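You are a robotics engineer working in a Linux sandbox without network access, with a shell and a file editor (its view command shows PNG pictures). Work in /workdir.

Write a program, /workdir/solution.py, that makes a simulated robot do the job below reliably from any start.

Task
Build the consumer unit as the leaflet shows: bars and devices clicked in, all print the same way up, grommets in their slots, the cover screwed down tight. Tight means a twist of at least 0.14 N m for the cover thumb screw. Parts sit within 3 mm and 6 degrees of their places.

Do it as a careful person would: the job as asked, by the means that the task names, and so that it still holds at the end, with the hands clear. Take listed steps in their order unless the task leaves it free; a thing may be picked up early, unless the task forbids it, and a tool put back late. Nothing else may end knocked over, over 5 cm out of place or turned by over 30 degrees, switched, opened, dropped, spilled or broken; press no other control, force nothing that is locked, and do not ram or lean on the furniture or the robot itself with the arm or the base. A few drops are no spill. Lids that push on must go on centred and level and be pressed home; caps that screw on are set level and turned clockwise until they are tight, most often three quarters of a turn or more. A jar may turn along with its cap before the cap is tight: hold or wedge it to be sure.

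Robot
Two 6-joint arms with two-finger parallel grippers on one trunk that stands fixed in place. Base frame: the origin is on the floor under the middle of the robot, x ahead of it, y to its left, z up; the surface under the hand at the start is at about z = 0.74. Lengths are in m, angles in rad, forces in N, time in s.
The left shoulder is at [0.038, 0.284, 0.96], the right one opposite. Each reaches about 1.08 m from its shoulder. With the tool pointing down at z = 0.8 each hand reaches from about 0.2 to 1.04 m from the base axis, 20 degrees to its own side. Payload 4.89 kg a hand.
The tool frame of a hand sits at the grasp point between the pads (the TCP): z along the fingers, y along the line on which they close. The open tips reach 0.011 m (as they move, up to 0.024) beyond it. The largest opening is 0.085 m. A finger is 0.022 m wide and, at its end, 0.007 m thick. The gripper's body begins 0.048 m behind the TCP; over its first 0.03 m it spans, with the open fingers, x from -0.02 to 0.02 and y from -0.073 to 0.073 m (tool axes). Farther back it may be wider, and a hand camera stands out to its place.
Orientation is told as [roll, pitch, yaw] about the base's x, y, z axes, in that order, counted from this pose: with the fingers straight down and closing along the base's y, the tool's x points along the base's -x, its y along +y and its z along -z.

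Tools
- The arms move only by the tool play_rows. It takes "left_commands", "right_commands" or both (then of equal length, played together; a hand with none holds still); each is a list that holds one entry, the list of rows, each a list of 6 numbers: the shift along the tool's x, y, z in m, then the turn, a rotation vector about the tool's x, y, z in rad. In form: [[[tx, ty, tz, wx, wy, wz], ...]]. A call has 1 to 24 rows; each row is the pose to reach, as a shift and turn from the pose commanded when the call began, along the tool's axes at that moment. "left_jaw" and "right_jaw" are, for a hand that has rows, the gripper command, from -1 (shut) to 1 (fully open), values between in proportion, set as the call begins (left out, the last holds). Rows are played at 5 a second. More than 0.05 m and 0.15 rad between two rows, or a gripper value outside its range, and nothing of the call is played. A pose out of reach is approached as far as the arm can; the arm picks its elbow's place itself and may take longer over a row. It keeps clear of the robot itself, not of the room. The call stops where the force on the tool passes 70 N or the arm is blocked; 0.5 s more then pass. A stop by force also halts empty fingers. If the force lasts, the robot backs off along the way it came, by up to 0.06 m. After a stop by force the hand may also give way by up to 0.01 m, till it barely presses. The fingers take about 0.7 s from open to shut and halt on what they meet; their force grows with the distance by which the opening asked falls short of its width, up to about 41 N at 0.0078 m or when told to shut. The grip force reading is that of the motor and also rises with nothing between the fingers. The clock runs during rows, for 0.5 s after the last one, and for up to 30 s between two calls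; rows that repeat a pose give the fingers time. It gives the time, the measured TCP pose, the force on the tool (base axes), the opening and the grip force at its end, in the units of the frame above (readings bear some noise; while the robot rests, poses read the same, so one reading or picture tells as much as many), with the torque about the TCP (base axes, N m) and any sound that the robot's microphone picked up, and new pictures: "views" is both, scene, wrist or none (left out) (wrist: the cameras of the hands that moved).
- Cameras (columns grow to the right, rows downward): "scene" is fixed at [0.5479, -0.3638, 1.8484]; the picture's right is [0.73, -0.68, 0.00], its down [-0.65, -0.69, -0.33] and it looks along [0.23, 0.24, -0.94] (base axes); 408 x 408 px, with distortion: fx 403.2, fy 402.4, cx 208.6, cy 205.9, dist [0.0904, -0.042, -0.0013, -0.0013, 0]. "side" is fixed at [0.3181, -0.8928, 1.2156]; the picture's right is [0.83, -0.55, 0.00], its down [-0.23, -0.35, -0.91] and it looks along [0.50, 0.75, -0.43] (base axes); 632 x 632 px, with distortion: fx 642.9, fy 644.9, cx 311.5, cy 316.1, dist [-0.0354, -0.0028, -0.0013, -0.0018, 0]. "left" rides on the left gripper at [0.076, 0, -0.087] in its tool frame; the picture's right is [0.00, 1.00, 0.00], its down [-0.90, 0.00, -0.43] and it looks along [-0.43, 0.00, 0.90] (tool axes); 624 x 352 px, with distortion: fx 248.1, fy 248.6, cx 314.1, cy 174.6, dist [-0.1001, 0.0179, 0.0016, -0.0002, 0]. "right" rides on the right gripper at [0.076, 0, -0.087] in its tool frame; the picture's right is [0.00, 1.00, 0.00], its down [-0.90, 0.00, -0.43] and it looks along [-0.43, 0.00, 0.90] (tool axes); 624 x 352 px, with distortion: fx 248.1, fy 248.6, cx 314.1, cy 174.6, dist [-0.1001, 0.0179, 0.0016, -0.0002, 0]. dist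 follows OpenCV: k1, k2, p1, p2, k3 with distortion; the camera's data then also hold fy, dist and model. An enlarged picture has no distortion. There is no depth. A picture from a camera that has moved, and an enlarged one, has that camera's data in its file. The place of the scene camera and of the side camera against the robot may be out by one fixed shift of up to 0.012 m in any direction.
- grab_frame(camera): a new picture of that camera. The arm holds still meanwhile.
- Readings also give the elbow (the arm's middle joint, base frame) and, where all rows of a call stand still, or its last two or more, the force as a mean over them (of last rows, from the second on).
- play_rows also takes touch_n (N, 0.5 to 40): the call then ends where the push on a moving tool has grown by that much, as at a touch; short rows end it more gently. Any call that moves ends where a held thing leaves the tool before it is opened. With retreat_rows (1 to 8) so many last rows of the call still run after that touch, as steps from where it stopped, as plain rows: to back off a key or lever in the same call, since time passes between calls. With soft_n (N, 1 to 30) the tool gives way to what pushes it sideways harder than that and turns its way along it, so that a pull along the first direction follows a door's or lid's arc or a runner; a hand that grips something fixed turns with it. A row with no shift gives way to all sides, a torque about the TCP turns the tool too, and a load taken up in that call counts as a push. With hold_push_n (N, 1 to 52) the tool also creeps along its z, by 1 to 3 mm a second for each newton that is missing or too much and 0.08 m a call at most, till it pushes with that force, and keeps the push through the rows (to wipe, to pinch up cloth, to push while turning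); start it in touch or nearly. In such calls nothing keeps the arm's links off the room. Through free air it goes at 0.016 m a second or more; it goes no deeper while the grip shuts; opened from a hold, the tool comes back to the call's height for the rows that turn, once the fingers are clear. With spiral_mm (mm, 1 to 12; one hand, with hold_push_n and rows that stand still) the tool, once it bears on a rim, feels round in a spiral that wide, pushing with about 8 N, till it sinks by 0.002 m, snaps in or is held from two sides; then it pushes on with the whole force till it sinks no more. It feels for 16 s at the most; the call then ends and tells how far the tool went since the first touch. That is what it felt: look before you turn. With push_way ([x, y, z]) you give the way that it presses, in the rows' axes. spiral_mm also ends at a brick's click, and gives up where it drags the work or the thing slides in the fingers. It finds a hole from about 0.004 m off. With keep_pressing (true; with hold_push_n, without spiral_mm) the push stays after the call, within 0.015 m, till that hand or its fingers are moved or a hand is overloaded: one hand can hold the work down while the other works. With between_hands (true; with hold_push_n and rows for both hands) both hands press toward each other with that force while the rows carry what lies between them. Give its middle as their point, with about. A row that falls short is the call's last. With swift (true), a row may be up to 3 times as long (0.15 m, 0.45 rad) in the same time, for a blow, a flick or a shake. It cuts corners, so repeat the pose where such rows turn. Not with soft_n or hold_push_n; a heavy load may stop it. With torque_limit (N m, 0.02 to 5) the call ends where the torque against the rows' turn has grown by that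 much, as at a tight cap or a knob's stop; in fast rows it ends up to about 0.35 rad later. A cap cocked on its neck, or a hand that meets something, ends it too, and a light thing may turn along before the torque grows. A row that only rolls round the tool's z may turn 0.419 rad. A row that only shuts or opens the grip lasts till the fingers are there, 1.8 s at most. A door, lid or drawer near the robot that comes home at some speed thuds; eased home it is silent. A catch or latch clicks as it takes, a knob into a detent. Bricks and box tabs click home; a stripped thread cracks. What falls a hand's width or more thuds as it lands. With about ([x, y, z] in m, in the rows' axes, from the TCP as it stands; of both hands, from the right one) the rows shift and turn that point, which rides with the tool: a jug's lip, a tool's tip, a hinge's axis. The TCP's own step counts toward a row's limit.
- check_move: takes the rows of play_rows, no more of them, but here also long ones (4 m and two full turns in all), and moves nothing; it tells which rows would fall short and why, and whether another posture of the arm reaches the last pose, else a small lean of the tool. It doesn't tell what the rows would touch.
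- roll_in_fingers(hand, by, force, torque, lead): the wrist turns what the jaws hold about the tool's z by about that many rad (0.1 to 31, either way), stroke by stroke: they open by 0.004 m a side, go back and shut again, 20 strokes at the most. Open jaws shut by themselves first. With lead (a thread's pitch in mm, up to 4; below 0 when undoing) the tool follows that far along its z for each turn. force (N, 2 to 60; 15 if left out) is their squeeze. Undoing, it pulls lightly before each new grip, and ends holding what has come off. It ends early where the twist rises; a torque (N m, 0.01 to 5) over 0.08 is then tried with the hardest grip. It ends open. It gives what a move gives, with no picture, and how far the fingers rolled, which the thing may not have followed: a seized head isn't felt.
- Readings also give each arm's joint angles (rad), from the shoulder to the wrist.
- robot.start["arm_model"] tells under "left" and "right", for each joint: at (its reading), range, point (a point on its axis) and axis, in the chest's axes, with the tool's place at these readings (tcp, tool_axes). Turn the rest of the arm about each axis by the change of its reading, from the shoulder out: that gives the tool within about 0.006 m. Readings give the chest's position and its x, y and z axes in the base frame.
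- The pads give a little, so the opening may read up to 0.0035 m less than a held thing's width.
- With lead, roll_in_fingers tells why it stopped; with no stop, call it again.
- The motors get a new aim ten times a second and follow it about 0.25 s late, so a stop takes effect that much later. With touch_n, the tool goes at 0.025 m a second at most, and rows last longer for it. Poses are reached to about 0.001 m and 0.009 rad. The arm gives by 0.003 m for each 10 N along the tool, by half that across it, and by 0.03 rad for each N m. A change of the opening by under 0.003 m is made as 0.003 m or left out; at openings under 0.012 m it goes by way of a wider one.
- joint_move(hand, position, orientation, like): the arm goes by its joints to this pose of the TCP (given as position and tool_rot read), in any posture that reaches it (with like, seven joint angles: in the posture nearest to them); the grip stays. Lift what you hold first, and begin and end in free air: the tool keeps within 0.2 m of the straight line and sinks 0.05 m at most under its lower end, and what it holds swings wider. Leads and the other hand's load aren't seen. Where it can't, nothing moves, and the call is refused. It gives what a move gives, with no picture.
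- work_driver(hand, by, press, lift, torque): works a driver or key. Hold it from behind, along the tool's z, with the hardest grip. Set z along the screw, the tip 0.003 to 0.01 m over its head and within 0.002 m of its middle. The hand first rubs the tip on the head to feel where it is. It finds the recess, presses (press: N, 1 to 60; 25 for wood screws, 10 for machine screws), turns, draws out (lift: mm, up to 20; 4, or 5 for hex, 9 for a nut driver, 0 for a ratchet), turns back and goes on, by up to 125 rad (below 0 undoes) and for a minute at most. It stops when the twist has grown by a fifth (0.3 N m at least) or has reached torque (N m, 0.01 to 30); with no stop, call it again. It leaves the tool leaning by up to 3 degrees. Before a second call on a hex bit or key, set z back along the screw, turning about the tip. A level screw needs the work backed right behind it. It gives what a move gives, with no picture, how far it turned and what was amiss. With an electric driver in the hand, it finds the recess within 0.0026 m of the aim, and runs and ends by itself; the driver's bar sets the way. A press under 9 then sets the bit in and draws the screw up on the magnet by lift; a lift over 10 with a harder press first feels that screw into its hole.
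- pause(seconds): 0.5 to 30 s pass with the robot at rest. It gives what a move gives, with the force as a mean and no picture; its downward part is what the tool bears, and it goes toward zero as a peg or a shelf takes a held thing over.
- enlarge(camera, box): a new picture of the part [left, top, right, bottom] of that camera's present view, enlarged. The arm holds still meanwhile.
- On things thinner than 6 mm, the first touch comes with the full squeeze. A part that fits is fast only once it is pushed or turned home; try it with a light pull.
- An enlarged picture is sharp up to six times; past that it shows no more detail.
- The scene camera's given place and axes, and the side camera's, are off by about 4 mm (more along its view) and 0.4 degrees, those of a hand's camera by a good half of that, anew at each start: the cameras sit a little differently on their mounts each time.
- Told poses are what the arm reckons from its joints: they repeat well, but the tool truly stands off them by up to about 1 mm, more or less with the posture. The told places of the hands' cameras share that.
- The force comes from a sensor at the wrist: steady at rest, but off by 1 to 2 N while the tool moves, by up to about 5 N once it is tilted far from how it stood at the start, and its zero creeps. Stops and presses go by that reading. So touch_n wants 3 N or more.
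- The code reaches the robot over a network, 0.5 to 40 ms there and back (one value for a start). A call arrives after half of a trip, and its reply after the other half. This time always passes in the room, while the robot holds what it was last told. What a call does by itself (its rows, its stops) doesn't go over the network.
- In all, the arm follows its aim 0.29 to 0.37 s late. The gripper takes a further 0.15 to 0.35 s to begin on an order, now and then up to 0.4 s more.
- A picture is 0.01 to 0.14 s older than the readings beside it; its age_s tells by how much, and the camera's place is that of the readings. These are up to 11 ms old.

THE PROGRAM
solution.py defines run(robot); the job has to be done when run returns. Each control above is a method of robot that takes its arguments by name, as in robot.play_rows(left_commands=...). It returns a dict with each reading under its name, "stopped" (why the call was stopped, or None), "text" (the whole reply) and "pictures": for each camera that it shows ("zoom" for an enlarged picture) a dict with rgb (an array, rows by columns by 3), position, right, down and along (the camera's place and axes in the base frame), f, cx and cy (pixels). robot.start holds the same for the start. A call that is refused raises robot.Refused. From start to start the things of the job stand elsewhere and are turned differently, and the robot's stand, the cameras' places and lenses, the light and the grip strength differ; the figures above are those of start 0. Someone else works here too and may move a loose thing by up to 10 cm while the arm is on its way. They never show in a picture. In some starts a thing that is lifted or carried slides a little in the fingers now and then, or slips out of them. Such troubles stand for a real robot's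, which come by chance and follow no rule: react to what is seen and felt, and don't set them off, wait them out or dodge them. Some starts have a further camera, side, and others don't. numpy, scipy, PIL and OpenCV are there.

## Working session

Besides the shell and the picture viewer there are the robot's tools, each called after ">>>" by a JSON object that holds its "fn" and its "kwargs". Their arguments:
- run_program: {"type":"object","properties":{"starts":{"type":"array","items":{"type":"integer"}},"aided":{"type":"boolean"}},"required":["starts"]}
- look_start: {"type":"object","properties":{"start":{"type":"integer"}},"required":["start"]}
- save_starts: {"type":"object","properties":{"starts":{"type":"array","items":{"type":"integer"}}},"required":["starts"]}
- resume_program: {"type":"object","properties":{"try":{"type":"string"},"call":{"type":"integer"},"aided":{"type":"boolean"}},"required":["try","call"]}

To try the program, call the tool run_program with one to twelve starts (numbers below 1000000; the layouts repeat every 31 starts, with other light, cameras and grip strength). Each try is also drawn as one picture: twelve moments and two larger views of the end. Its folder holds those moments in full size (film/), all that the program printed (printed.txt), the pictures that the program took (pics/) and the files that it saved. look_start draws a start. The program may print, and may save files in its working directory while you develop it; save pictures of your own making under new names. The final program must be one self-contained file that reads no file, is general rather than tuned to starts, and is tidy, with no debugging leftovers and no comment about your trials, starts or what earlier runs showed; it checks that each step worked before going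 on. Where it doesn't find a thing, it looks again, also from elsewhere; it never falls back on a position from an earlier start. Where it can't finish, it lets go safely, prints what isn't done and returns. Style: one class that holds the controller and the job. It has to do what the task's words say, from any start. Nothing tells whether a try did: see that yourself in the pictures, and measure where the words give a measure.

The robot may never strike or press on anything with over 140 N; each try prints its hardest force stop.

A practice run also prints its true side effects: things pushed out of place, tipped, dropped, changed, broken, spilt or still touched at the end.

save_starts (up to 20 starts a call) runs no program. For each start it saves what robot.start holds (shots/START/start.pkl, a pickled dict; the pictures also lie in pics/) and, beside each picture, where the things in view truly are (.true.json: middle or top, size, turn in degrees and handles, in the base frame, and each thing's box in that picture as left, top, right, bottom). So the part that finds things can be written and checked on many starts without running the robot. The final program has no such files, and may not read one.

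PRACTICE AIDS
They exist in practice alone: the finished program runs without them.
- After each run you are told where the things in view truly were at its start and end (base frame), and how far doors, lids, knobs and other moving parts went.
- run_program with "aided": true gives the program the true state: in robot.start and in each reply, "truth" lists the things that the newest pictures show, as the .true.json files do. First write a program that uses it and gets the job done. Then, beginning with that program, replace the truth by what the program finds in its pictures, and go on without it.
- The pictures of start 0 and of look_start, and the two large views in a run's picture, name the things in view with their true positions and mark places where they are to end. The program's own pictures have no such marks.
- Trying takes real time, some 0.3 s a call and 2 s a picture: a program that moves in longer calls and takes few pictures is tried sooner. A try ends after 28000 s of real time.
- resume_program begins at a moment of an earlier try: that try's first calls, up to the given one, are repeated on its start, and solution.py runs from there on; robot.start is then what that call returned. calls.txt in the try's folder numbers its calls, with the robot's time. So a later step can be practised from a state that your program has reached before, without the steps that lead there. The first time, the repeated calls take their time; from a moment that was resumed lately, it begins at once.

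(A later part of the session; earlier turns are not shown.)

```bash
cd /workdir && cat src/f_search.py src/g_planning.py
```

```text
# ---------------------------------------------------------------- finding a fallen part in any pose

SQUARE_TURNS = Rotation.create_group("O").as_matrix()
BEARINGS = unit(np.array([point for point in product(range(-3, 4), repeat=3) if np.abs(point).max() == 3]))
EDGE_WAYS = 8
SIFTING = ((4000, 5), (4000, 4), (3000, 3), (2000, 3), (1000, 2), (500, 2), (200, 1), (100, 1), (40, 1), (12, 0))


@lru_cache(maxsize=None)
def aspects(name):
    """How a part shows from each bearing: points and directions on its outline, points and tones on its faces."""
    model, rows = KINDS[name].model, []

    def drawn(weights):
        return np.searchsorted(weights.cumsum(), (np.arange(36) + 0.5) / 36 * weights.sum())

    for eye in model.centre + (0.2 + model.radius) * BEARINGS:
        edges, faces, itself = model.edges, model.faces, [(model, np.eye(4))]
        rays = unit(eye - edges[:, :3])
        outline = (rays * edges[:, 6:9]).sum(axis=1) * (rays * edges[:, 9:12]).sum(axis=1) < 0
        sidelong = np.linalg.norm(np.cross(rays, edges[:, 3:6]), axis=1)
        edges = edges[drawn(outline * sidelong * ~hidden(edges[:, :3], eye, itself))]
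        facing = (unit(eye - faces.points) * faces.normals).sum(axis=1).clip(0)
        seen = drawn(facing * ~hidden(faces.points, eye, itself))
        points = np.vstack([edges[:, :3], faces.points[seen]]) - model.centre
        rows.append((points.T, edges[:, 3:6].T, faces.tones[seen]))
    points, directions, tones = map(np.array, zip(*rows))
    return points.astype(np.float32), directions.astype(np.float32), tones


def clues(view, things, bench):
    """What a view shows on the table that the known things do not explain: colours, and edges by direction.

    The clues have half the size of the view.
    """
    image, labels = view.image[::2, ::2], view.labels[::2, ::2]
    pixels = 2 * np.dstack(np.meshgrid(*map(np.arange, labels.shape[::-1]))).reshape(-1, 2)
    rays = unit(np.c_[pixels - view.centre, np.full(len(pixels), view.focal)])
    distances, tones = cast(view.pose[:3, 3], rays @ view.pose[:3, :3].T, things + view.blinds)
    distances = np.minimum(distances, (view.pose[2, 3] - TABLE) / (-rays @ view.pose[2, :3]).clip(0.01))
    depth, tones = (distances * rays[:, 2]).reshape(labels.shape).astype(np.float32), tones.reshape(labels.shape)
    known = (cv2.morphologyEx(tones.astype(np.uint8), cv2.MORPH_GRADIENT, np.ones((3, 3))) > 0) \
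        | (np.abs(cv2.Laplacian(depth, -1)) > 0.7 * MM)
    spots = carried(view.pose, distances[:, None] * rays).reshape(*labels.shape, 3)
    inland = under(cv2.erode(bench, np.ones((5, 5))), CELL, spots)
    free = inland * (1 - cv2.dilate(known.astype(np.float32), np.ones((3, 3))))
    across, down = (cv2.Sobel(image, -1, *order) / 4 for order in ((1, 0), (0, 1)))
    slopes = np.array([np.linalg.norm(down * np.cos(angle) - across * np.sin(angle), axis=2)
                       for angle in np.arange(EDGE_WAYS) * np.pi / EDGE_WAYS])
    slopes = (slopes - 2 * np.roll(slopes, EDGE_WAYS // 2, axis=0)).clip(0)
    edges = free * np.tanh(slopes / (12 + 0.2 * image.mean(axis=2)))
    depth[[0, -1]] = depth[:, [0, -1]] = 0
    return Record(view=view, depth=depth, edges=edges.astype(np.float32),
                  colours=inland * (LIKENESS[:, labels] - LIKENESS[tones, labels]) / 2)


def clue_scores(name, turns, places, clue, blur):
    """How well each of many poses (turn, place of the middle) of a part explains the clues of one view."""
    points, directions, tones = aspects(name)
    view, (height, width), count = clue.view, clue.depth.shape, tones.shape[1]
    kernel = np.ones((2 * blur + 1,) * 2)
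    edges = np.array([cv2.GaussianBlur(cv2.dilate(each, kernel), (0, 0), 0.5 + 0.7 * blur) for each in clue.edges])
    edges -= 0.7 * np.array([cv2.blur(each, (41, 41)) for each in edges])
    turns = (view.pose[:3, :3].T @ turns).astype(np.float32)
    places = carried(inverse(view.pose), places).astype(np.float32)
    bearing = (-(places[:, None] @ turns)[:, 0] @ BEARINGS.T.astype(np.float32)).argmax(axis=1)
    x, y, z = (turns @ points[bearing] + places[..., None]).swapaxes(0, 1)
    x, y = x / z.clip(0.01), y / z.clip(0.01)
    cells = ((y * view.focal + view.centre[1] + 1) / 2).astype(int).clip(0, height - 1) * width \
        + ((x * view.focal + view.centre[0] + 1) / 2).astype(int).clip(0, width - 1)
    shows = z < clue.depth.take(cells) + 3 * MM
    dx, dy, dz = (turns @ directions[bearing]).swapaxes(0, 1)
    angles = np.arctan2(dy - y[:, :count] * dz, dx - x[:, :count] * dz)
    ways = np.rint(angles * EDGE_WAYS / np.pi).astype(int) % EDGE_WAYS
    on_edges = edges.take(ways * clue.depth.size + cells[:, :count])
    on_faces = clue.colours.take(tones[bearing] * clue.depth.size + cells[:, count:])
    return (shows * np.hstack([on_edges, 0.6 * on_faces])).mean(axis=1)


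def search(name, around, width, views, things, bench):
    """Look for a part in any pose about a place. Returns the best belief and its pose.

    Many guesses are dropped onto the known things; the best of them are varied and sifted, round after round.
    """
    kind, rng, land = KINDS[name], np.random.default_rng(), terrain(things)[..., 0]
    model, evidence = kind.model, [clues(view, things, bench) for view in views]
    skin = rng.choice(model.edges[:, :3], 40) - model.centre

    def wobble(count, angle):
        return Rotation.from_rotvec(rng.normal(size=(count, 3)) * rng.uniform(0, angle, (count, 1))).as_matrix()

    def dropped(spots):
        count = len(spots)
        turns = wobble(count, 0.5) @ turn("z", rng.uniform(0, 360, (count, 1))) @ rng.choice(SQUARE_TURNS, count)
        points = skin @ turns.transpose(0, 2, 1) + spots[:, None] * [1, 1, 0]
        heights = np.sort(under(land, MM, points) - points[..., 2], axis=1)
        return turns, np.c_[spots[:, :2], heights[np.arange(count), -1 - rng.integers(0, 5, count)]]

    def rated(axes, place):
        score, frame = settle(kind, pose(place - axes @ model.centre, axes), views, things, ANY_WAY)
        return score * on_bench(model, frame, bench) - 2 * overlap(model, frame, things), frame

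    turns, places = dropped(around + width * rng.normal(size=(40000, 3)))
    for keep, blur in SIFTING:
        order = np.argsort(-sum(clue_scores(name, turns, places, clue, blur) for clue in evidence))
        axes = np.hstack([turns[order, :, 2], turns[order, :, 1] * (len(kind.twins) < 3)])
        niches = np.rint(np.hstack([places[order] / (8 * MM), 2 * axes]))
        best = order[np.sort(np.unique(niches, axis=0, return_index=True)[1])[:keep]]
        turns, places = turns[best], places[best]
        if blur:
            parents = (keep * rng.random(6000 + 5 * keep) ** 2).astype(int) % len(best)
            flips = np.where(rng.random((len(parents), 1, 1)) < 0.15, rng.choice(SQUARE_TURNS, len(parents)), np.eye(3))
            fresh = dropped(places[parents[:3 * keep]] + 8 * MM * rng.normal(size=(3 * keep, 3)))
            wobbles = wobble(len(parents), 3 * MM * blur / max(model.radius, 0.03))
            turns = np.vstack([turns, fresh[0], wobbles @ turns[parents] @ flips])
            places = np.vstack([places, fresh[1], places[parents] + blur * MM * rng.normal(size=(len(parents), 3))])
    fitted = [rated(axes, place) for axes, place in zip(turns, places)]
    for varied in wobble(24, 0.2):
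        frame = max(fitted, key=score_of)[1]
        fitted.append(rated(varied @ frame[:3, :3], carried(frame, model.centre) + 2 * MM * rng.normal(size=3)))
    return max(fitted, key=score_of)
# ---------------------------------------------------------------- planning

MARGINS = ((1, 1.2), (2, 2), (4, 3), (6, 5))
CROWDING = np.array([np.inf, 3.0, 0.7, 0.0])
LIFT = 0.095
EXTRA_MOVE = 4.0
HUB = np.array([0.7, 0.0])
SHARES = np.linspace(0, 1, 80)
BOW = np.sin(np.pi * SHARES).clip(0) ** 0.7
SWING_STRIDE, CARRY_STRIDE = 0.043, 0.025
PAD = np.array(list(product(range(-10, 11, 2), [0], range(-29, 0, 2)))) * MM
HAND_CORNERS = np.array([(91, 0, -81), (102, 0, -104), (-56, 0, -85)]) * MM
LEANS = np.array([turn("z", yaw) @ POINT_DOWN @ turn("y", lean)
                  for yaw in range(0, 360, 45) for lean in (0, 15, 30, 45)])
JOINT_BALL = 0.066 * unit(np.array([way for way in product(range(-2, 3), range(-2, 3), (-2, -1, 0)) if any(way)]))


def terrain(things):
    """The height of the things over the table in cells of a millimetre, once for each of the margins."""
    heights, maps = np.full(3 * np.array(CELLS[::-1]), TABLE, np.float32), []
    solids = [carried(frame, s.points) for model, frame in things for s in model.solids]
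    for points in sorted(solids, key=lambda points: points[:, 2].max()):
        cells = np.rint((points[:, :2] - CORNER) / MM).astype(np.int32)
        cv2.fillConvexPoly(heights, cv2.convexHull(cells), float(points[:, 2].max()))
    for wider, above in MARGINS:
        heights = cv2.dilate(heights, cv2.getStructuringElement(cv2.MORPH_ELLIPSE, (2 * wider + 1,) * 2))
        maps.append(heights + above * MM)
    return np.dstack(maps)


def margins_kept(land, points):
    """For each set of points, how many of the margins it keeps from the terrain."""
    return (points[..., 2:] > under(land, MM, points)).all(axis=1).sum(axis=1)


def spread(frames, points):
    """The same points in each of a stack of frames."""
    return points @ frames[:, :3, :3].transpose(0, 2, 1) + frames[:, None, :3, 3]


def arm_skin(hand, joints, width):
    """For each posture: points on the finger pads, and points on the rest of the hand and on the arm."""
    tools, places = arm_chain(hand, joints)
    pads, rest = hand_skin(round(width / MM))
    balls = (places[:, :, None] + JOINT_BALL).reshape(len(joints), -1, 3)
    return spread(tools, pads), np.hstack([spread(tools, rest), balls])


def clearance(hand, joints, width, land):
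    """How many margins the finger pads keep in each posture; the rest of the hand and the arm need one more."""
    pads, rest = arm_skin(hand, joints, width)
    return np.minimum(margins_kept(land, pads), margins_kept(land, rest) - 1).clip(0)


@lru_cache(maxsize=None)
def grip_table(name):
    """The grips that hold a kind of part: tool poses on it, widths, how weak each is and how unfit for seating."""
    model, rows = KINDS[name].model, []
    for tip, axes, width in KINDS[name].pinches:
        tool = pose(tip - axes[:, 2] * tip_reach(width), axes)
        sides = [carried(pose(tip, axes), PAD + [0, side * (width / 2 - 0.7 * MM), 0]) for side in (-1, 1)]
        touch = inside(model, sides[0]).any(axis=1) & inside(model, sides[1]).any(axis=1)
        if touch.sum() < (3 if name == "screw" else 8):
            continue
        if not inside(model, carried(tool, np.vstack(hand_skin(round(width / MM) + 4, 2)))).any():
            patch = carried(pose(tip, axes), PAD[touch].mean(axis=0))
            weakness = min((30 / touch.sum()) ** 1.5, 9) + 8 * (width + PLAY > OPEN)
            rows.append((tool, width, weakness, (np.linalg.norm(patch[:2]) / 0.008) ** 2))
    return Record(**dict(zip(("tools", "widths", "weakness", "unfit"), map(np.array, zip(*rows)))))


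def posture_costs(hand, tools, widths, land, shunned):
    """The cost of each tool pose: infinite if it is out of reach, cannot be lifted or runs into the terrain."""
    joints, reached = arm_joints(hand, tools)
    reached &= arm_joints(hand, tools + (pose(LIFT * UP) - np.eye(4)))[1]
    wrist = WRIST_LINK * np.sin(joints @ [0, 1, 1, -1, 0, 0]) - TOOL_LENGTH * tools[:, 2, 2] - 0.069
    tips = tip_reach(widths) * tools[:, 2, 2] - 0.0122 * np.abs(tools[:, 2, 0])
    reached &= tools[:, 2, 3] + np.min([wrist, tips, *HAND_CORNERS @ tools[:, 2, :3].T], axis=0) > TABLE
    lean = np.arccos(-tools[:, 2, 2].clip(-1, 1)) / np.radians(45)
    costs = np.where(reached, lean ** 2 + 2 * lean ** 4 * (tools[:, 2, 0] < 0) + 0.3 / joints[:, 2].clip(0.1), np.inf)
    failures = sum(((tools[:, :3, :3] * tool[:3, :3]).sum(axis=(1, 2)) > 2.9)
                   & (np.linalg.norm(tools[:, :3, 3] - tool[:3, 3], axis=1) < 0.03) for tool in shunned)
    costs += np.where(failures < 3, 6 * failures, np.inf)
    for width in np.unique(widths[reached]) if land is not None else ():
        alike = np.flatnonzero(reached & (widths == width))
        for chosen in np.array_split(alike, len(alike) // 300 + 1):
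            costs[chosen] += CROWDING[clearance(hand, joints[chosen], width, land)]
    return costs


def grip_costs(part, frames, land=None, wanted=True, slant=0.25):
    """For each frame of the part, hand and grip: the cost, and which twin of the frame gives it.

    The line on which the fingers close may rise by the slant at most.
    """
    grips, turned = grip_table(part.name), np.array(frames)[:, None] @ part.kind.twins
    upward = np.einsum("ftk,gkj->ftgj", turned[..., 2, :3], grips.tools[:, :3, 1:3])
    f, t, g = np.nonzero((np.abs(upward[..., 0]) < slant) & (upward[..., 1] < -0.2) & wanted)
    costs = np.full((len(HANDS),) + upward.shape[:3], np.inf)
    for index, hand in enumerate(HANDS):
        costs[index, f, t, g] = posture_costs(hand, turned[f, t] @ grips.tools[g], grips.widths[g], land, part.shunned)
    return costs.min(axis=2).swapaxes(0, 1), costs.argmin(axis=2).swapaxes(0, 1)


def poke(tips, checks):
    """The best hand and tool pose for shut fingers, from some poses of their tips, or None.

    Each check is a shift and a terrain that the hand has to be clear of after it.
    """
    tools = np.array(tips) @ pose((0, 0, -tip_reach(0.0)))
    costs = np.array([sum(posture_costs(hand, tools + (pose(shift) - np.eye(4)), np.zeros(len(tools)), land, [])
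                          for shift, land in checks) for hand in HANDS])
    h, t = np.unravel_index(costs.argmin(), costs.shape)
    return (HANDS[h], tools[t]) if costs.min() < np.inf else None


def poke_on(part, spot, land, step=0):
    """A poke that sets the fingers' lowest edge on a spot of a part, so that they can go on by a step."""
    tips = [pose(spot - 0.011 * np.sign(axes[2, 0].round(3)) * axes[:, 0], axes)
            for axes in level(part.frame)[:3, :3] @ LEANS]
    return poke(tips, [(6 * MM * UP + share * step, land) for share in (0, 1)])


def poke_behind(part, step, before, after):
    """A poke that sets the fingers low behind a part, so that a step pushes it; the terrain with and without it."""
    points = carried(part.frame, part.kind.model.faces.points)
    way = turn("z", np.degrees(np.arctan2(step[1], step[0])))
    local = points @ way
    back = np.array([local[:, 0].min(), local[:, 1].mean(), local[:, 2].min() + 4 * MM])
    tips = [pose(way @ (back + [-apart, aside, 0.011 * abs(axes[2, 0])]), axes)
            for axes in way @ LEANS for apart in (0.012, 0.02) for aside in (-5 * MM, 0, 5 * MM)]
    return poke(tips, [(0 * step, before), (step / 2, after), (step, after)])


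def ways_out(part, land, bench):
    """Level steps that take a part away from what stands around it, to where it can be gripped; the best first."""
    steps = np.array([turn("z", yaw) @ [length, 0, 0] for yaw in range(0, 360, 15) for length in (0.025, 0.05, 0.08)])
    points = carried(part.frame, part.kind.model.faces.points[::5])
    swept = points + steps[:, None, None] * np.linspace(0.125, 1, 8)[:, None, None]
    blocked = (under(land[..., 0], MM, swept) > swept[..., 2] + 3 * MM).mean(axis=(1, 2))
    crowded = cv2.GaussianBlur(land[::3, ::3, 0] - TABLE + 0.5 * (bench == 0), (0, 0), 12)
    ends = points.mean(axis=0) + steps
    grips = grip_costs(part, [shifted(part.frame, step) for step in steps], land)[0].min(axis=(1, 2))
    return steps[np.argsort(0.5 * blocked + under(crowded, CELL, ends) + 0.005 * grips.clip(0, 10)
                            + 0.05 * np.linalg.norm(ends[:, :2] - HUB, axis=1))]


def table_stops(part, land, bare):
    """Poses on free spots of the table in which a part may be set down between two moves."""
    kind = part.kind
    rests = kind.rests + [rest for rest in kind.odd_rests if rest[2, :3] @ part.frame[2, :3] > 0.8]
    free = (land[::3, ::3, 0] < TABLE + 2 * MM) & bare
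    room = CELL * cv2.distanceTransform(free.astype(np.uint8), cv2.DIST_L2, 3)
    places = CORNER + CELL * np.dstack(np.meshgrid(*map(np.arange, CELLS)))
    near = np.min([np.linalg.norm(places - arm_base(hand)[:2], axis=2) for hand in HANDS], axis=0) < 0.89
    worth = np.minimum(room, kind.model.radius + 0.04) - 0.15 * np.linalg.norm(places - HUB, axis=2)
    worth[~near | (room < 0.02)] = -np.inf
    frames = []
    for _ in range(16):
        spot = places.reshape(-1, 2)[worth.argmax()]
        worth[np.linalg.norm(places - spot, axis=2) < 0.06] = -np.inf
        frames += [pose((*spot, 0), turn("z", yaw)) @ shifted(rest, -carried(rest, kind.model.centre) * [1, 1, 0])
                   for rest in rests for yaw in range(0, 360, 20)]
    frames = np.array(frames)
    return frames[under(room, CELL, spread(frames, kind.model.faces.points[::5])).min(axis=1) > 8 * MM]


def plan(part, goals, land, stops):
    """The first move of the cheapest way that brings a part to one of its goals (frame, cost), or None.

    A move keeps one grip. stops() gives the poses in which the part may be set down and taken anew;
    without goals, the part is just to be moved to one of these.
    """
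    grips, askew = grip_table(part.name), np.abs(part.frame[2, :3]).max() < 0.99
    (start,), (start_twins,) = grip_costs(part, [part.frame], land, slant=0.85 if askew else 0.25)
    start += grips.weakness
    best, end = Record(cost=np.inf), np.zeros_like(start)

    def better(frame, costs, twins, rest, final):
        h, g = np.unravel_index((start + costs).argmin(), start.shape)
        move = Record(part=part, hand=HANDS[h], grip=grips.tools[g], width=grips.widths[g], final=final, goal=frame,
                      start=part.frame @ part.kind.twins[start_twins[h, g]], twin=part.kind.twins[twins[h, g]],
                      cost=(start + costs).min() + rest)
        return move if move.cost < best.cost else best

    if goals:
        ends, end_twins = grip_costs(part, [frame for frame, _ in goals], land)
        ends = 1.5 * ends + grips.weakness + grips.unfit + np.array([cost for _, cost in goals])[:, None, None]
        for (frame, _), costs, twins in zip(goals, ends, end_twins):
            best = better(frame, costs, twins, 0, True)
        end = ends.min(axis=0) + grips.weakness
    frames = stops() if start.min() + end.min() + EXTRA_MOVE < best.cost else ()
    if len(frames):
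        bounds = grip_costs(part, frames)[0]
        onward = (bounds + end).min(axis=(1, 2))
        end = np.minimum(end, (bounds + onward[:, None, None]).min(axis=0) + grips.weakness + 2 * EXTRA_MOVE)
        least = (bounds + start).min(axis=(1, 2)) + (bounds + end).min(axis=(1, 2)) + EXTRA_MOVE
        for index in np.argsort(least)[:400]:
            if least[index] >= best.cost - 0.5:
                break
            wanted = np.minimum(start, end).min(axis=0) < best.cost - EXTRA_MOVE
            (costs,), (twins,) = grip_costs(part, frames[index:index + 1], land, wanted)
            best = better(frames[index], costs, twins, (costs + end).min() + EXTRA_MOVE, False)
    return best if best.cost < np.inf else None


def viewpoint(hand, eye, target, present):
    """The tool pose, nearest to the present one, from which the camera looks at a target from about this place."""
    for pull in np.arange(0, 0.3, 0.03):
        place = eye - pull * unit((eye - arm_base(hand)) * [1, 1, 0])
        aimed = Rotation.align_vectors([target - place], [-UP])[0].as_matrix()
        axes = [aimed @ turn("z", roll) @ POINT_DOWN @ turn("y", 12) for roll in range(0, 360, 15)]
        tools = np.array([pose(place - each @ CAMERA[:3, 3], each) for each in axes])
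        joints, reached = arm_joints(hand, tools)
        if reached.any():
            break
    return tools[np.where(reached, np.abs(joints - arm_joints(hand, present)[0]).sum(axis=1), np.inf).argmin()]


def swung(hand, start, end):
    """The postures on the way from one tool pose to another if all joints turn evenly."""
    first, last = arm_joints(hand, start)[0], arm_joints(hand, end)[0]
    return first + np.outer(SHARES, last - first)


def progress(tools):
    """How far it is along a path to each of its poses; a turn counts as a shift of 0.3 m to the radian."""
    turns = Rotation.from_matrix(tools[1:, :3, :3] @ tools[:-1, :3, :3].transpose(0, 2, 1)).magnitude()
    return np.r_[0, np.cumsum(np.maximum(np.linalg.norm(np.diff(tools[:, :3, 3], axis=0), axis=1), 0.3 * turns) + 1e-9)]


def in_rows(hand, joints, stride):
    """The tool poses along a path of postures, a stride apart."""
    way = progress(arm_chain(hand, joints)[0])
    steps = np.linspace(0, way[-1], int(way[-1] / stride) + 2)
    return list(arm_chain(hand, np.stack([np.interp(steps, way, angles) for angles in joints.T], axis=1))[0])


def swing_route(hand, start, end, width, land):
    """Tool poses, a row apart, that take an empty hand from one pose to another, in an arch over the terrain."""
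    def arched(arch):
        return swung(hand, start, end) - np.outer(arch * BOW, [0, 1, 0, 1, 0, 0])

    def cost(arch):
        return 3 * arch + CROWDING[clearance(hand, arched(arch), width, land + 8 * MM)].clip(0, 100).sum()

    return in_rows(hand, arched(min((0, 0.06, 0.12, 0.2, 0.3, 0.45), key=cost)), SWING_STRIDE)[1:]


def carry_route(hand, start, end, width, load, land, bench):
    """Tool poses, a row apart, that take a load (points in the tool's frame) from over one pose to over another.

    The load stays just clear of the terrain and, where it can, over bare table and far from the edge.
    """
    ground = cv2.dilate(land[..., -1], np.ones((17, 17))) + 8 * MM + 0.04 * np.ptp(load, axis=0).max()
    crowded = cv2.blur((land[::3, ::3, 0] > TABLE + 0.004).astype(np.float32), (25, 25))
    inland, even = CELL * cv2.distanceTransform(bench, cv2.DIST_L2, 3), arm_chain(hand, swung(hand, start, end))[0]
    straight, ways = start[:3, 3] + np.outer(SHARES, (end - start)[:3, 3]), []
    bulges = product((-0.16, -0.08, 0, 0.06, 0.12), (-0.08, 0, 0.08), [0])
    for places in [even[:, :3, 3]] + [straight + np.outer(BOW, bulge) for bulge in bulges]:
        tools = even.copy()
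        tools[:, :3, 3] = places
        points = np.hstack([spread(tools, load), *arm_skin(hand, arm_joints(hand, tools)[0], width)])
        lifts = (under(ground, MM, points) - points[..., 2]).max(axis=1)
        lifts[[0, -1]] = lifts[[0, -1]].clip(0)
        way = progress(tools)
        tools[:, 2, 3] = (places[:, 2] + lifts - 0.8 * (np.abs(way - way[:, None]) - 0.015).clip(0)).max(axis=1)
        joints, reached = arm_joints(hand, tools)
        falls = spread(tools, load)[..., 2].min(axis=1) - TABLE
        risks = 0.1 + 3 * falls + under(crowded, CELL, places) \
            + 10 * np.exp(-under(inland, CELL, places) / (0.015 + 0.45 * falls))
        faults = (~reached).sum() + (np.abs(np.diff(joints, axis=0)) > 0.3).sum() \
            + (clearance(hand, joints, width, land) < 3).sum()
        ways.append((np.diff(progress(tools)) @ risks[1:] + 2 * faults, joints))
    return in_rows(hand, min(ways, key=score_of)[1], CARRY_STRIDE)
```

```bash
cd /workdir && wc src/h_job.py && sed -n 1,420p src/h_job.py
```

```text
  697  4043 36164 src/h_job.py
# ---------------------------------------------------------------- the job

SURVEY = {"left": [(0.66, 0.56), (0.66, 0.3), (0.66, 0.05), (0.86, 0.05), (0.86, 0.3), (0.86, 0.54), (0.98, 0.4)],
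          "right": [(0.65, -0.45), (0.65, -0.2), (0.84, -0.05), (0.84, -0.27), (0.84, -0.48),
                    (0.98, -0.44), (0.98, -0.22)]}
PARK = {hand: pose((0.42, SIDE[hand] * 0.55, 1.03), POINT_DOWN) for hand in HANDS}
WIDE_BOX = [104, 0, 524, 236]
FIXTURES = ("leaflet", "case", "stand")
IN_FINGERS = np.array([2 * MM, 0.7 * MM, 2 * MM, 0.01, 0.05, 0.01])
NEAR_CAMERA = (np.eye(3), np.array([6 * MM, 6 * MM, 1.5 * MM, 0.004, 0.004, 0.05]))
IN_HOLE = (np.eye(3), np.array([0.3 * MM, 0.3 * MM, 4 * MM, 0.01, 0.01, 0.01]))
IN_SLOT = (np.eye(3), np.array([0.5 * MM] * 3 + [0.01] * 3))
LEAD_INS = {"cover": 0.04, "grommet": 0.033, "screw": 0.016}
NUDGES = ((0, 0), (0, 0), (1, 0), (-1, 0), (0, 1), (0, -1), (2, 0), (-2, 0), (0, 2), (0, -2))
GROMMET_DROP, THREAD_LENGTH = 0.013, 0.005
GROMMET_FLIP = pose((0, 0, 0.028), turn("y", 180))
PITCH, TIGHT = 0.8, 0.2
UPRIGHT_REACH = 0.897


def nearest_hand(place):
    return min(HANDS, key=lambda hand: np.linalg.norm((place - arm_base(hand))[:2]))


def middle(part):
    return carried(part.frame, part.kind.model.centre)


def within_case(frame, points, spare=0.0):
    """Whether any of the points lies within the outline that the case has in this pose."""
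    halves = KINDS["case"].model.corners[-1, :2] + spare
    return (np.abs(carried(inverse(frame), points)[..., :2]) < halves).all(axis=-1).any()


def upright(hand, place):
    """The pose of a hand that points straight down at a place, with its wrist in the middle of its range."""
    away = place - arm_base(hand)
    return pose(place, turn("z", np.degrees(np.arctan2(away[1], away[0]))) @ POINT_DOWN)


class Assembler:
    """Drives both arms, keeps track of every part, and works through the leaflet.

    A step that does not go as expected raises RuntimeError; the job then looks again and tries anew.
    """

    def __init__(self, robot):
        self.robot = robot
        self.lenses = {hand: robot.start["pictures"][hand] for hand in HANDS}
        self.mounts = {hand: np.eye(4) for hand in HANDS}
        self.wood = dict.fromkeys(HANDS, 110.0)
        self.parts, self.lost, self.shunned, self.seated = [], [], [], frozenset()
        self.bench, self.bare, self.held, self.surveys = None, None, None, 0
        self.snapped, self.rechecked, self.unsure = False, False, True
        self.read(robot.start)

    # ------------------------------------------------------------ moving

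    def read(self, reply):
        self.tools = {hand: pose(reply[hand + "_position"],
                                 Rotation.from_euler("xyz", reply[hand + "_tool_rot"]).as_matrix() @ POINT_DOWN)
                      for hand in HANDS}
        self.widths = {hand: reply[hand + "_width"] for hand in HANDS}
        heard = str(reply.get("heard"))
        self.snapped = "snap" in heard or self.snapped and "pop" not in heard
        if self.held:
            hand, part = self.held.hand, self.held.part
            part.frame = self.tools[hand] @ inverse(self.held.grip)
            if abs(self.widths[hand] - self.held.width) > 2.5 * MM or "left the tool" in str(reply["stopped"]):
                raise RuntimeError(f"the {part.name} slipped in the fingers")
        return reply

    def follow(self, hand, path, opening=None, **limits):
        """Play tool poses, one to a row. Returns why the arm stopped early, or None."""
        aim = self.tools[hand]
        if opening is not None:
            limits[hand + "_jaw"] = float(np.clip(2 * opening / OPEN - 1, -1, 1))
        for first in range(0, len(path), 24):
            rows = [step_of(inverse(aim) @ tool).tolist() for tool in path[first:first + 24]]
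            stopped = self.read(self.robot.play_rows(**{hand + "_commands": [rows]}, **limits))["stopped"]
            if stopped:
                return stopped
            aim = path[first + len(rows) - 1]
        return None

    def line(self, hand, target, stride=0.04, **limits):
        """Move straight to a pose."""
        step = step_of(inverse(self.tools[hand]) @ target)
        count = int(max(np.linalg.norm(step[:3]) / stride, np.linalg.norm(step[3:]) / 0.12)) + 1
        path = [self.tools[hand] @ pose_of(step * (row + 1) / count) for row in range(count)]
        return self.follow(hand, path + [target], **limits)

    def align(self, hand, target, **limits):
        """Move straight over a pose, at the present height."""
        self.line(hand, pose((*target[:2, 3], self.tools[hand][2, 3]), target[:3, :3]), **limits)

    def feel(self, hand, target, stride=0.005):
        """Move straight to a pose, but only as far as a touch. Returns the distance that is left."""
        for _ in range(3):
            before = self.tools[hand]
            if not self.line(hand, target, stride, touch_n=4) or gap(before, self.tools[hand])[0] < 1.5 * MM:
                break
        return gap(self.tools[hand], target)[0]

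    def set_jaws(self, hand, opening):
        self.follow(hand, [self.tools[hand]], opening)

    def push_down(self, hand, force, step=0, **limits):
        """Bear down with a force, in one place or along a level step."""
        tool = self.tools[hand]
        path = [shifted(tool, share * step) for share in np.linspace(0, 1, 5 + int(np.linalg.norm(step) / (4 * MM)))]
        return self.follow(hand, path, hold_push_n=force, push_way=(tool[:3, :3].T @ -UP).tolist(), **limits)

    def rise(self, hand):
        """Go straight up, if the hand is down among the things on the table."""
        if self.tools[hand][2, 3] < TABLE + LIFT + 0.025:
            self.line(hand, shifted(self.tools[hand], LIFT * UP), 0.02)

    def travel(self, hand, target, opening=None):
        """Swing one hand through free air to a pose, with the other one out of the way."""
        for other in HANDS:
            if other != hand and gap(self.tools[other], PARK[other])[0] > 0.05:
                self.swing(other, PARK[other])
        self.swing(hand, target, opening)

    def swing(self, hand, target, opening=None):
        path = swing_route(hand, self.tools[hand], target, self.widths[hand], terrain(self.others()))
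        self.run_route(hand, path, opening)

    def carry(self, target):
        """Lift the held part and take the tool to a pose, or as near over it as the things there allow."""
        hand, part = self.held.hand, self.held.part
        model, land = part.kind.model, terrain(self.others(part))
        load = carried(inverse(self.held.grip), np.vstack([model.edges[::2, :3], model.faces.points[::4]]))
        path = carry_route(hand, self.tools[hand], target, self.widths[hand], load, land, self.bench)
        self.line(hand, path[0], 0.02)
        self.run_route(hand, path[1:])

    def run_route(self, hand, path, opening=None):
        stopped = self.follow(hand, path + path[-1:], opening)
        distance, angle = gap(self.tools[hand], path[-1])
        if stopped or distance > 0.015 or angle > 0.1:
            raise RuntimeError(f"the {hand} arm did not get through: {stopped or 'it fell short'}")

    # ------------------------------------------------------------ seeing

    def named(self, name):
        return [part for part in self.parts if part.name == name]

    def found(self, name):
        """The parts of this name, of which there has to be one."""
        if not self.named(name):
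            raise RuntimeError(f"the {name} is not found")
        return self.named(name)

    @property
    def case(self):
        return self.found("case")[0]

    def others(self, left_out=None):
        return outlines([part for part in self.parts if part is not left_out])

    def missing(self, name):
        return KINDS[name].count - len(self.named(name)) - sum(SEATS[index][0] == name for index in self.seated)

    def measured(self):
        """The things whose models are true enough to measure by."""
        return [part for part in self.parts if part.name != "leaflet"]

    def kind_of(self, name):
        return unit_kind(self.seated) if name == "case" else KINDS[name]

    def add(self, name, frame):
        self.parts.append(Record(name=name, kind=self.kind_of(name), frame=frame, shunned=self.shunned, hunts=0))

    def forget(self, part):
        self.parts = [other for other in self.parts if other is not part]

    def look(self, hand, points=None):
        """An undistorted picture from a hand's camera, enlarged on these points."""
        box, lens = WIDE_BOX, self.lenses[hand]
        if points is not None:
            camera = Record(pose=self.tools[hand] @ CAMERA, focal=lens["f"], centre=(lens["cx"], lens["cy"]))
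            pixels, size = project(camera, points)[0], np.array(lens["rgb"].shape[1::-1])
            low = np.clip(pixels.min(axis=0) - 30, 0, size - 100)
            box = np.r_[low, np.clip(pixels.max(axis=0) + 30, low + 100, size)].astype(int).tolist()
        picture = self.robot.enlarge(camera=hand, box=box)["pictures"]["zoom"]
        axes = Rotation.from_matrix(np.column_stack([picture[key] for key in ("right", "down", "along")])).as_matrix()
        told, image = pose(picture["position"], axes), cv2.GaussianBlur(picture["rgb"].astype(np.float32), (0, 0), 0.7)
        labels, wood = colour_labels(image, self.wood[hand])
        return Record(hand=hand, image=image, labels=labels, wood=wood, told=told, pose=told @ self.mounts[hand],
                      focal=picture["f"], centre=np.array([picture["cx"], picture["cy"]]),
                      blinds=[(hand_outline(round(self.widths[hand] / MM)), told @ inverse(CAMERA))])

    def look_from(self, hand, eye, target):
        self.travel(hand, viewpoint(hand, eye, target, self.tools[hand]), OPEN)
        return self.look(hand)

    def survey(self):
        """Look over the whole table, each time from other places; keep what is still there and find the rest."""
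        views, aside = [], turn("z", 140 * self.surveys) @ [-0.06 if self.surveys else -0.02, 0, 0]
        for hand in HANDS:
            views += [self.look_from(hand, np.array([*spot, TABLE + 0.37]) + aside, np.array([*spot, TABLE]))
                      for spot in SURVEY[hand]]
            self.wood[hand] = np.median([view.wood for view in views if view.hand == hand])
        fresh, self.surveys = self.bench is None, self.surveys + 1
        if fresh:
            self.bench = bench_map(views)
        for part in [part for part in self.measured() if self.confirm(part, views) < 0.6]:
            self.forget(part)
            self.lost.append(part)
        for name in filter(self.missing, KINDS):
            self.discover(name, views)
            if fresh and name == "leaflet":
                self.bench[terrain(self.others())[::3, ::3, -1] > TABLE + 0.01] = 0
            if fresh and name in ("isolator", "blank", "screw"):
                calibrate(self.measured(), views, self.mounts, (4, 3, 2, 1.5, 1))
                for part in self.parts if name != "screw" else ():
                    self.confirm(part, views)
        self.lost = [part for part in self.lost if part.name not in FIXTURES and not self.hunt(part, views)]
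        self.bare = bare_map(views, self.others(), self.bench)

    def discover(self, name, views):
        """Add the missing parts of this name that the views show. A fixture may just lie under a fallen part."""
        kind, things = self.kind_of(name), self.others()
        frames = find(kind, self.missing(name), views, things, self.bench)
        if name in FIXTURES:
            frames += [part.frame for part in self.lost if part.name == name]
            frames = sorted(frames, key=lambda frame: belief(kind.model, frame, views, things))[-1:]
        for frame in frames:
            self.add(name, frame)

    def hunt(self, lost, views):
        """Look closely for a part that is not found for sure: where it was last seen, or in the case. True if found."""
        name, doubtful = lost.name, None
        if not self.missing(name):
            score, doubtful = min(((self.confirm(part, views), part) for part in self.named(name)), key=score_of)
            propped, frame = settle(doubtful.kind, doubtful.frame, views, self.others(doubtful), ANY_WAY)
            if score > 0.6 - 0.08 * (name == "screw") and propped < score + 0.1:
                return True
            doubtful.frame = frame if propped > score + 0.1 else doubtful.frame
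            self.forget(doubtful)
        lost.hunts += 1
        around = np.array([*middle(lost if lost.hunts % 3 or doubtful else self.case)[:2], TABLE + 0.02])
        eyes = [around + turn("z", 90 * side + 35 * self.surveys) @ [0.09, 0, 0.22 + lost.kind.model.radius]
                for side in range(4)]
        views = [self.look_from(nearest_hand(around), eye, around) for eye in eyes]
        found = [settle(doubtful.kind, doubtful.frame, views, self.others())] if doubtful else []
        for width in (0.025, 0.05, 0.09, 0.14):
            found.append(search(name, around, width, views, self.others(), self.bench))
            score, frame = max(found, key=score_of)
            if score > 0.62:
                break
        if score > 0.48 or doubtful:
            self.add(name, frame if score > 0.48 else doubtful.frame)
        return not self.missing(name) or score > 0.48

    def confirm(self, part, views, trust=0.02):
        """Fit a resting part's pose anew. Returns how well the pictures bear it out."""
        score, frame = settle(part.kind, part.frame, views, self.others(part), trust=trust)
        if score > 0.42:
            part.frame = frame
        return score

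    def measure_case(self, view):
        """The pose of the case as this picture shows it, with its height as the camera has it."""
        case = self.case
        model, things = case.kind.model, self.others(case)
        fitted = []
        for jump in ((0, 0), (7, 0), (-7, 0), (0, 7), (0, -7)):
            frame = fit(model, shifted(case.frame, case.frame[:3, :2] @ jump * MM), [view], things, NEAR_CAMERA)
            support, count = edge_support(model, frame, [view], things)
            fitted.append((support if count > 30 else 0.6, frame))
            if fitted[0][0] >= 0.6:
                break
        support, frame = max(fitted, key=score_of)
        if support < 0.5:
            raise RuntimeError("the case is not where it was")
        case.frame = level(frame)
        return frame

    def measure_held(self, view):
        """Fit how the part sits in the fingers; it may have slid down, or prove to be the other way round."""
        part, tool = self.held.part, self.tools[self.held.hand]
        model, things = part.kind.model, self.others(part)
        frames = [fit(model, shifted(part.frame, -slide * UP), [view], things, (tool[:3, :3], IN_FINGERS))
                  for slide in (0, 5 * MM)]
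        frames += [frame @ HALF_TURN for frame in frames if part.kind.handed]
        best = np.argmax([belief(model, frame, [view], things) - 0.04 * index for index, frame in enumerate(frames)])
        part.frame, self.held.grip = frames[best], inverse(frames[best]) @ tool
        if best > 1:
            raise RuntimeError(f"the {part.name} is the other way round")

    # ------------------------------------------------------------ handling

    def grasp(self, move):
        """Shut the fingers on a part as planned. False if it lies otherwise than was thought."""
        hand, part = move.hand, move.part
        twin, planned = inverse(part.frame) @ move.start, move.start @ move.grip
        self.travel(hand, shifted(planned, LIFT * UP), move.width + PLAY)
        corners = carried(part.frame, part.kind.model.corners)
        for height in (np.clip(corners[:, 2].max() + 0.035 - planned[2, 3], 0.02, LIFT), 0.0):
            if self.confirm(part, [self.look(hand, corners)], 0.02 if height else 0.3) < 0.42:
                self.shunned.append(planned)
                raise RuntimeError(f"the {part.name} is not where it was")
            distance, angle = gap(part.frame @ twin, move.start)
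            if distance > 5 * MM or angle > 0.15:
                self.shunned.append(planned)
                self.rise(hand)
                return False
            target = shifted(part.frame @ twin @ move.grip, height * UP)
            self.align(hand, target)
            if self.feel(hand, target) > 2.5 * MM:
                self.shunned.append(planned)
                raise RuntimeError(f"the fingers met something on their way to the {part.name}")
        self.set_jaws(hand, 0.0)
        if abs(self.widths[hand] - move.width) > 2 * MM:
            self.shunned.append(planned)
            raise RuntimeError(f"the fingers did not get hold of the {part.name}")
        return True

    def release(self, hand):
        self.held = None
        self.set_jaws(hand, self.widths[hand] + PLAY)
        self.line(hand, shifted(self.tools[hand], LIFT * UP), 0.015)

    def set_down(self, frame):
        """Put the held part on the table."""
        hand, part = self.held.hand, self.held.part
        self.carry(frame @ self.held.grip)
        self.measure_held(self.look(hand, carried(part.frame, part.kind.model.corners)))
        target = frame @ self.held.grip
        self.align(hand, target)
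        if self.feel(hand, shifted(target, 5 * MM * UP)) < 2.5 * MM:
            self.feel(hand, shifted(target, -1.5 * MM * UP), 2 * MM)
        self.release(hand)
        part.frame = frame

    def aim(self, seat):
        """Measure the held part and its seat in one picture. Returns the tool pose that brings them together."""
        hand, part, case = self.held.hand, self.held.part, self.case
        around = carried(case.frame @ seat, np.array(list(product((-0.05, 0.05), (-0.05, 0.05), (0, 0.03)))))
        view = self.look(hand, np.vstack([carried(part.frame, part.kind.model.corners), around]))
        self.measure_held(view)
        frame = self.measure_case(view)
        return pose((frame @ seat)[:3, 3], (case.frame @ seat)[:3, :3]) @ self.held.grip

    def lower_into(self, seat):
        """Bring the held part over its seat and lower it till it rests in it."""
        hand, part, case = self.held.hand, self.held.part, self.case
        aside, near = case.frame[:3, 0] * MM * (part.name in dict(WAYS)), LEAD_INS.get(part.name, 0.012)
        self.carry(shifted(case.frame @ seat @ self.held.grip, max(near + 0.02, 0.07 - seat[2, 3]) * UP))
        target = self.aim(seat)
        self.align(hand, shifted(target, 2 * aside))
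        if self.feel(hand, shifted(target, near * UP + 2 * aside)) > 2.5 * MM:
            self.shunned.append(target)
            raise RuntimeError(f"the {part.name} met something over its seat")
        for nudge in NUDGES:
            target = shifted(self.aim(seat), 0.2 * aside + case.frame[:3, :2] @ nudge * MM)
            self.feel(hand, shifted(target, near * UP), 2 * MM)
            self.feel(hand, shifted(target, -3 * MM * UP), 2 * MM)
            if part.name == "screw" and self.tools[hand][2, 3] > target[2, 3] + 3.5 * MM:
                self.push_down(hand, 6, spiral_mm=3)
            proud = self.tools[hand][2, 3] - target[2, 3]
            if proud < (1.8 if part.name == "grommet" else 3.5) * MM:
                return
            self.line(hand, shifted(target, near * UP + aside), 0.01)
            if part.name == "grommet" and proud < 5.5 * MM:
                self.held.grip, self.held.start = GROMMET_FLIP @ self.held.grip, self.held.start @ GROMMET_FLIP
                raise RuntimeError("the grommet is upside down")
        self.shunned.append(target)
        raise RuntimeError(f"the {part.name} does not go into its seat")

    def push_home(self, hand, kind):
        """Push down, ever harder if the part has to click, and ease off again."""
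        for force in (20, 30, 38, 45) if kind.snaps else (8,):
            if kind.snaps and self.snapped or self.push_down(hand, force):
                break
        self.push_down(hand, 2)

    def touch(self, place, depth):
        """Lower shut fingers as a poke has it, till they touch or pass it by a depth. Returns the hand."""
        if not place:
            raise RuntimeError("the finger tips cannot reach the part")
        hand, target = place
        self.travel(hand, shifted(target, LIFT * UP), 0.0)
        self.line(hand, shifted(target, 0.025 * UP), 0.02)
        if self.feel(hand, shifted(target, -depth * UP), 3 * MM) < depth - 0.014:
            raise RuntimeError("the finger tips did not meet the part")
        return hand

    def press(self, part):
        """Press a part that stands in its seat home. Returns the hand that did it."""
        spot = carried(part.frame, np.array(part.kind.top) * MM)
        hand = self.touch(poke_on(part, spot, terrain(self.others(part))), 0.02)
        self.push_home(hand, part.kind)
        self.line(hand, shifted(self.tools[hand], LIFT * UP), 0.015)
        self.set_jaws(hand, OPEN)
        return hand

    def draw_out(self, part):
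        """Bring a part that cannot be gripped into the open: push it from behind, or draw it under the finger tips."""
        before, after = terrain(self.others()), terrain(self.others(part))
        steps, points = ways_out(part, after, self.bench), carried(part.frame, part.kind.model.faces.points)
        summit = points[(points[:, 2] - 0.5 * np.linalg.norm((points - middle(part))[:, :2], axis=1)).argmax()]
        drag = 0.03 * unit(steps[0])
        on_top = poke_on(part, summit, after, drag)
        for step in steps[:12 if on_top and part.kind.model.radius > 0.04 else 40]:
            behind = poke_behind(part, step, before, after)
            if behind:
                hand = self.touch(behind, 0)
                self.feel(hand, shifted(self.tools[hand], step + 5 * MM * unit(step)), 4 * MM)
                break
        else:
            hand, step = self.touch(on_top, 0.02), drag
            self.push_down(hand, 3, step)
        part.frame = shifted(part.frame, step)
        self.rise(hand)

    def misfit(self, hand, part, seat):
```

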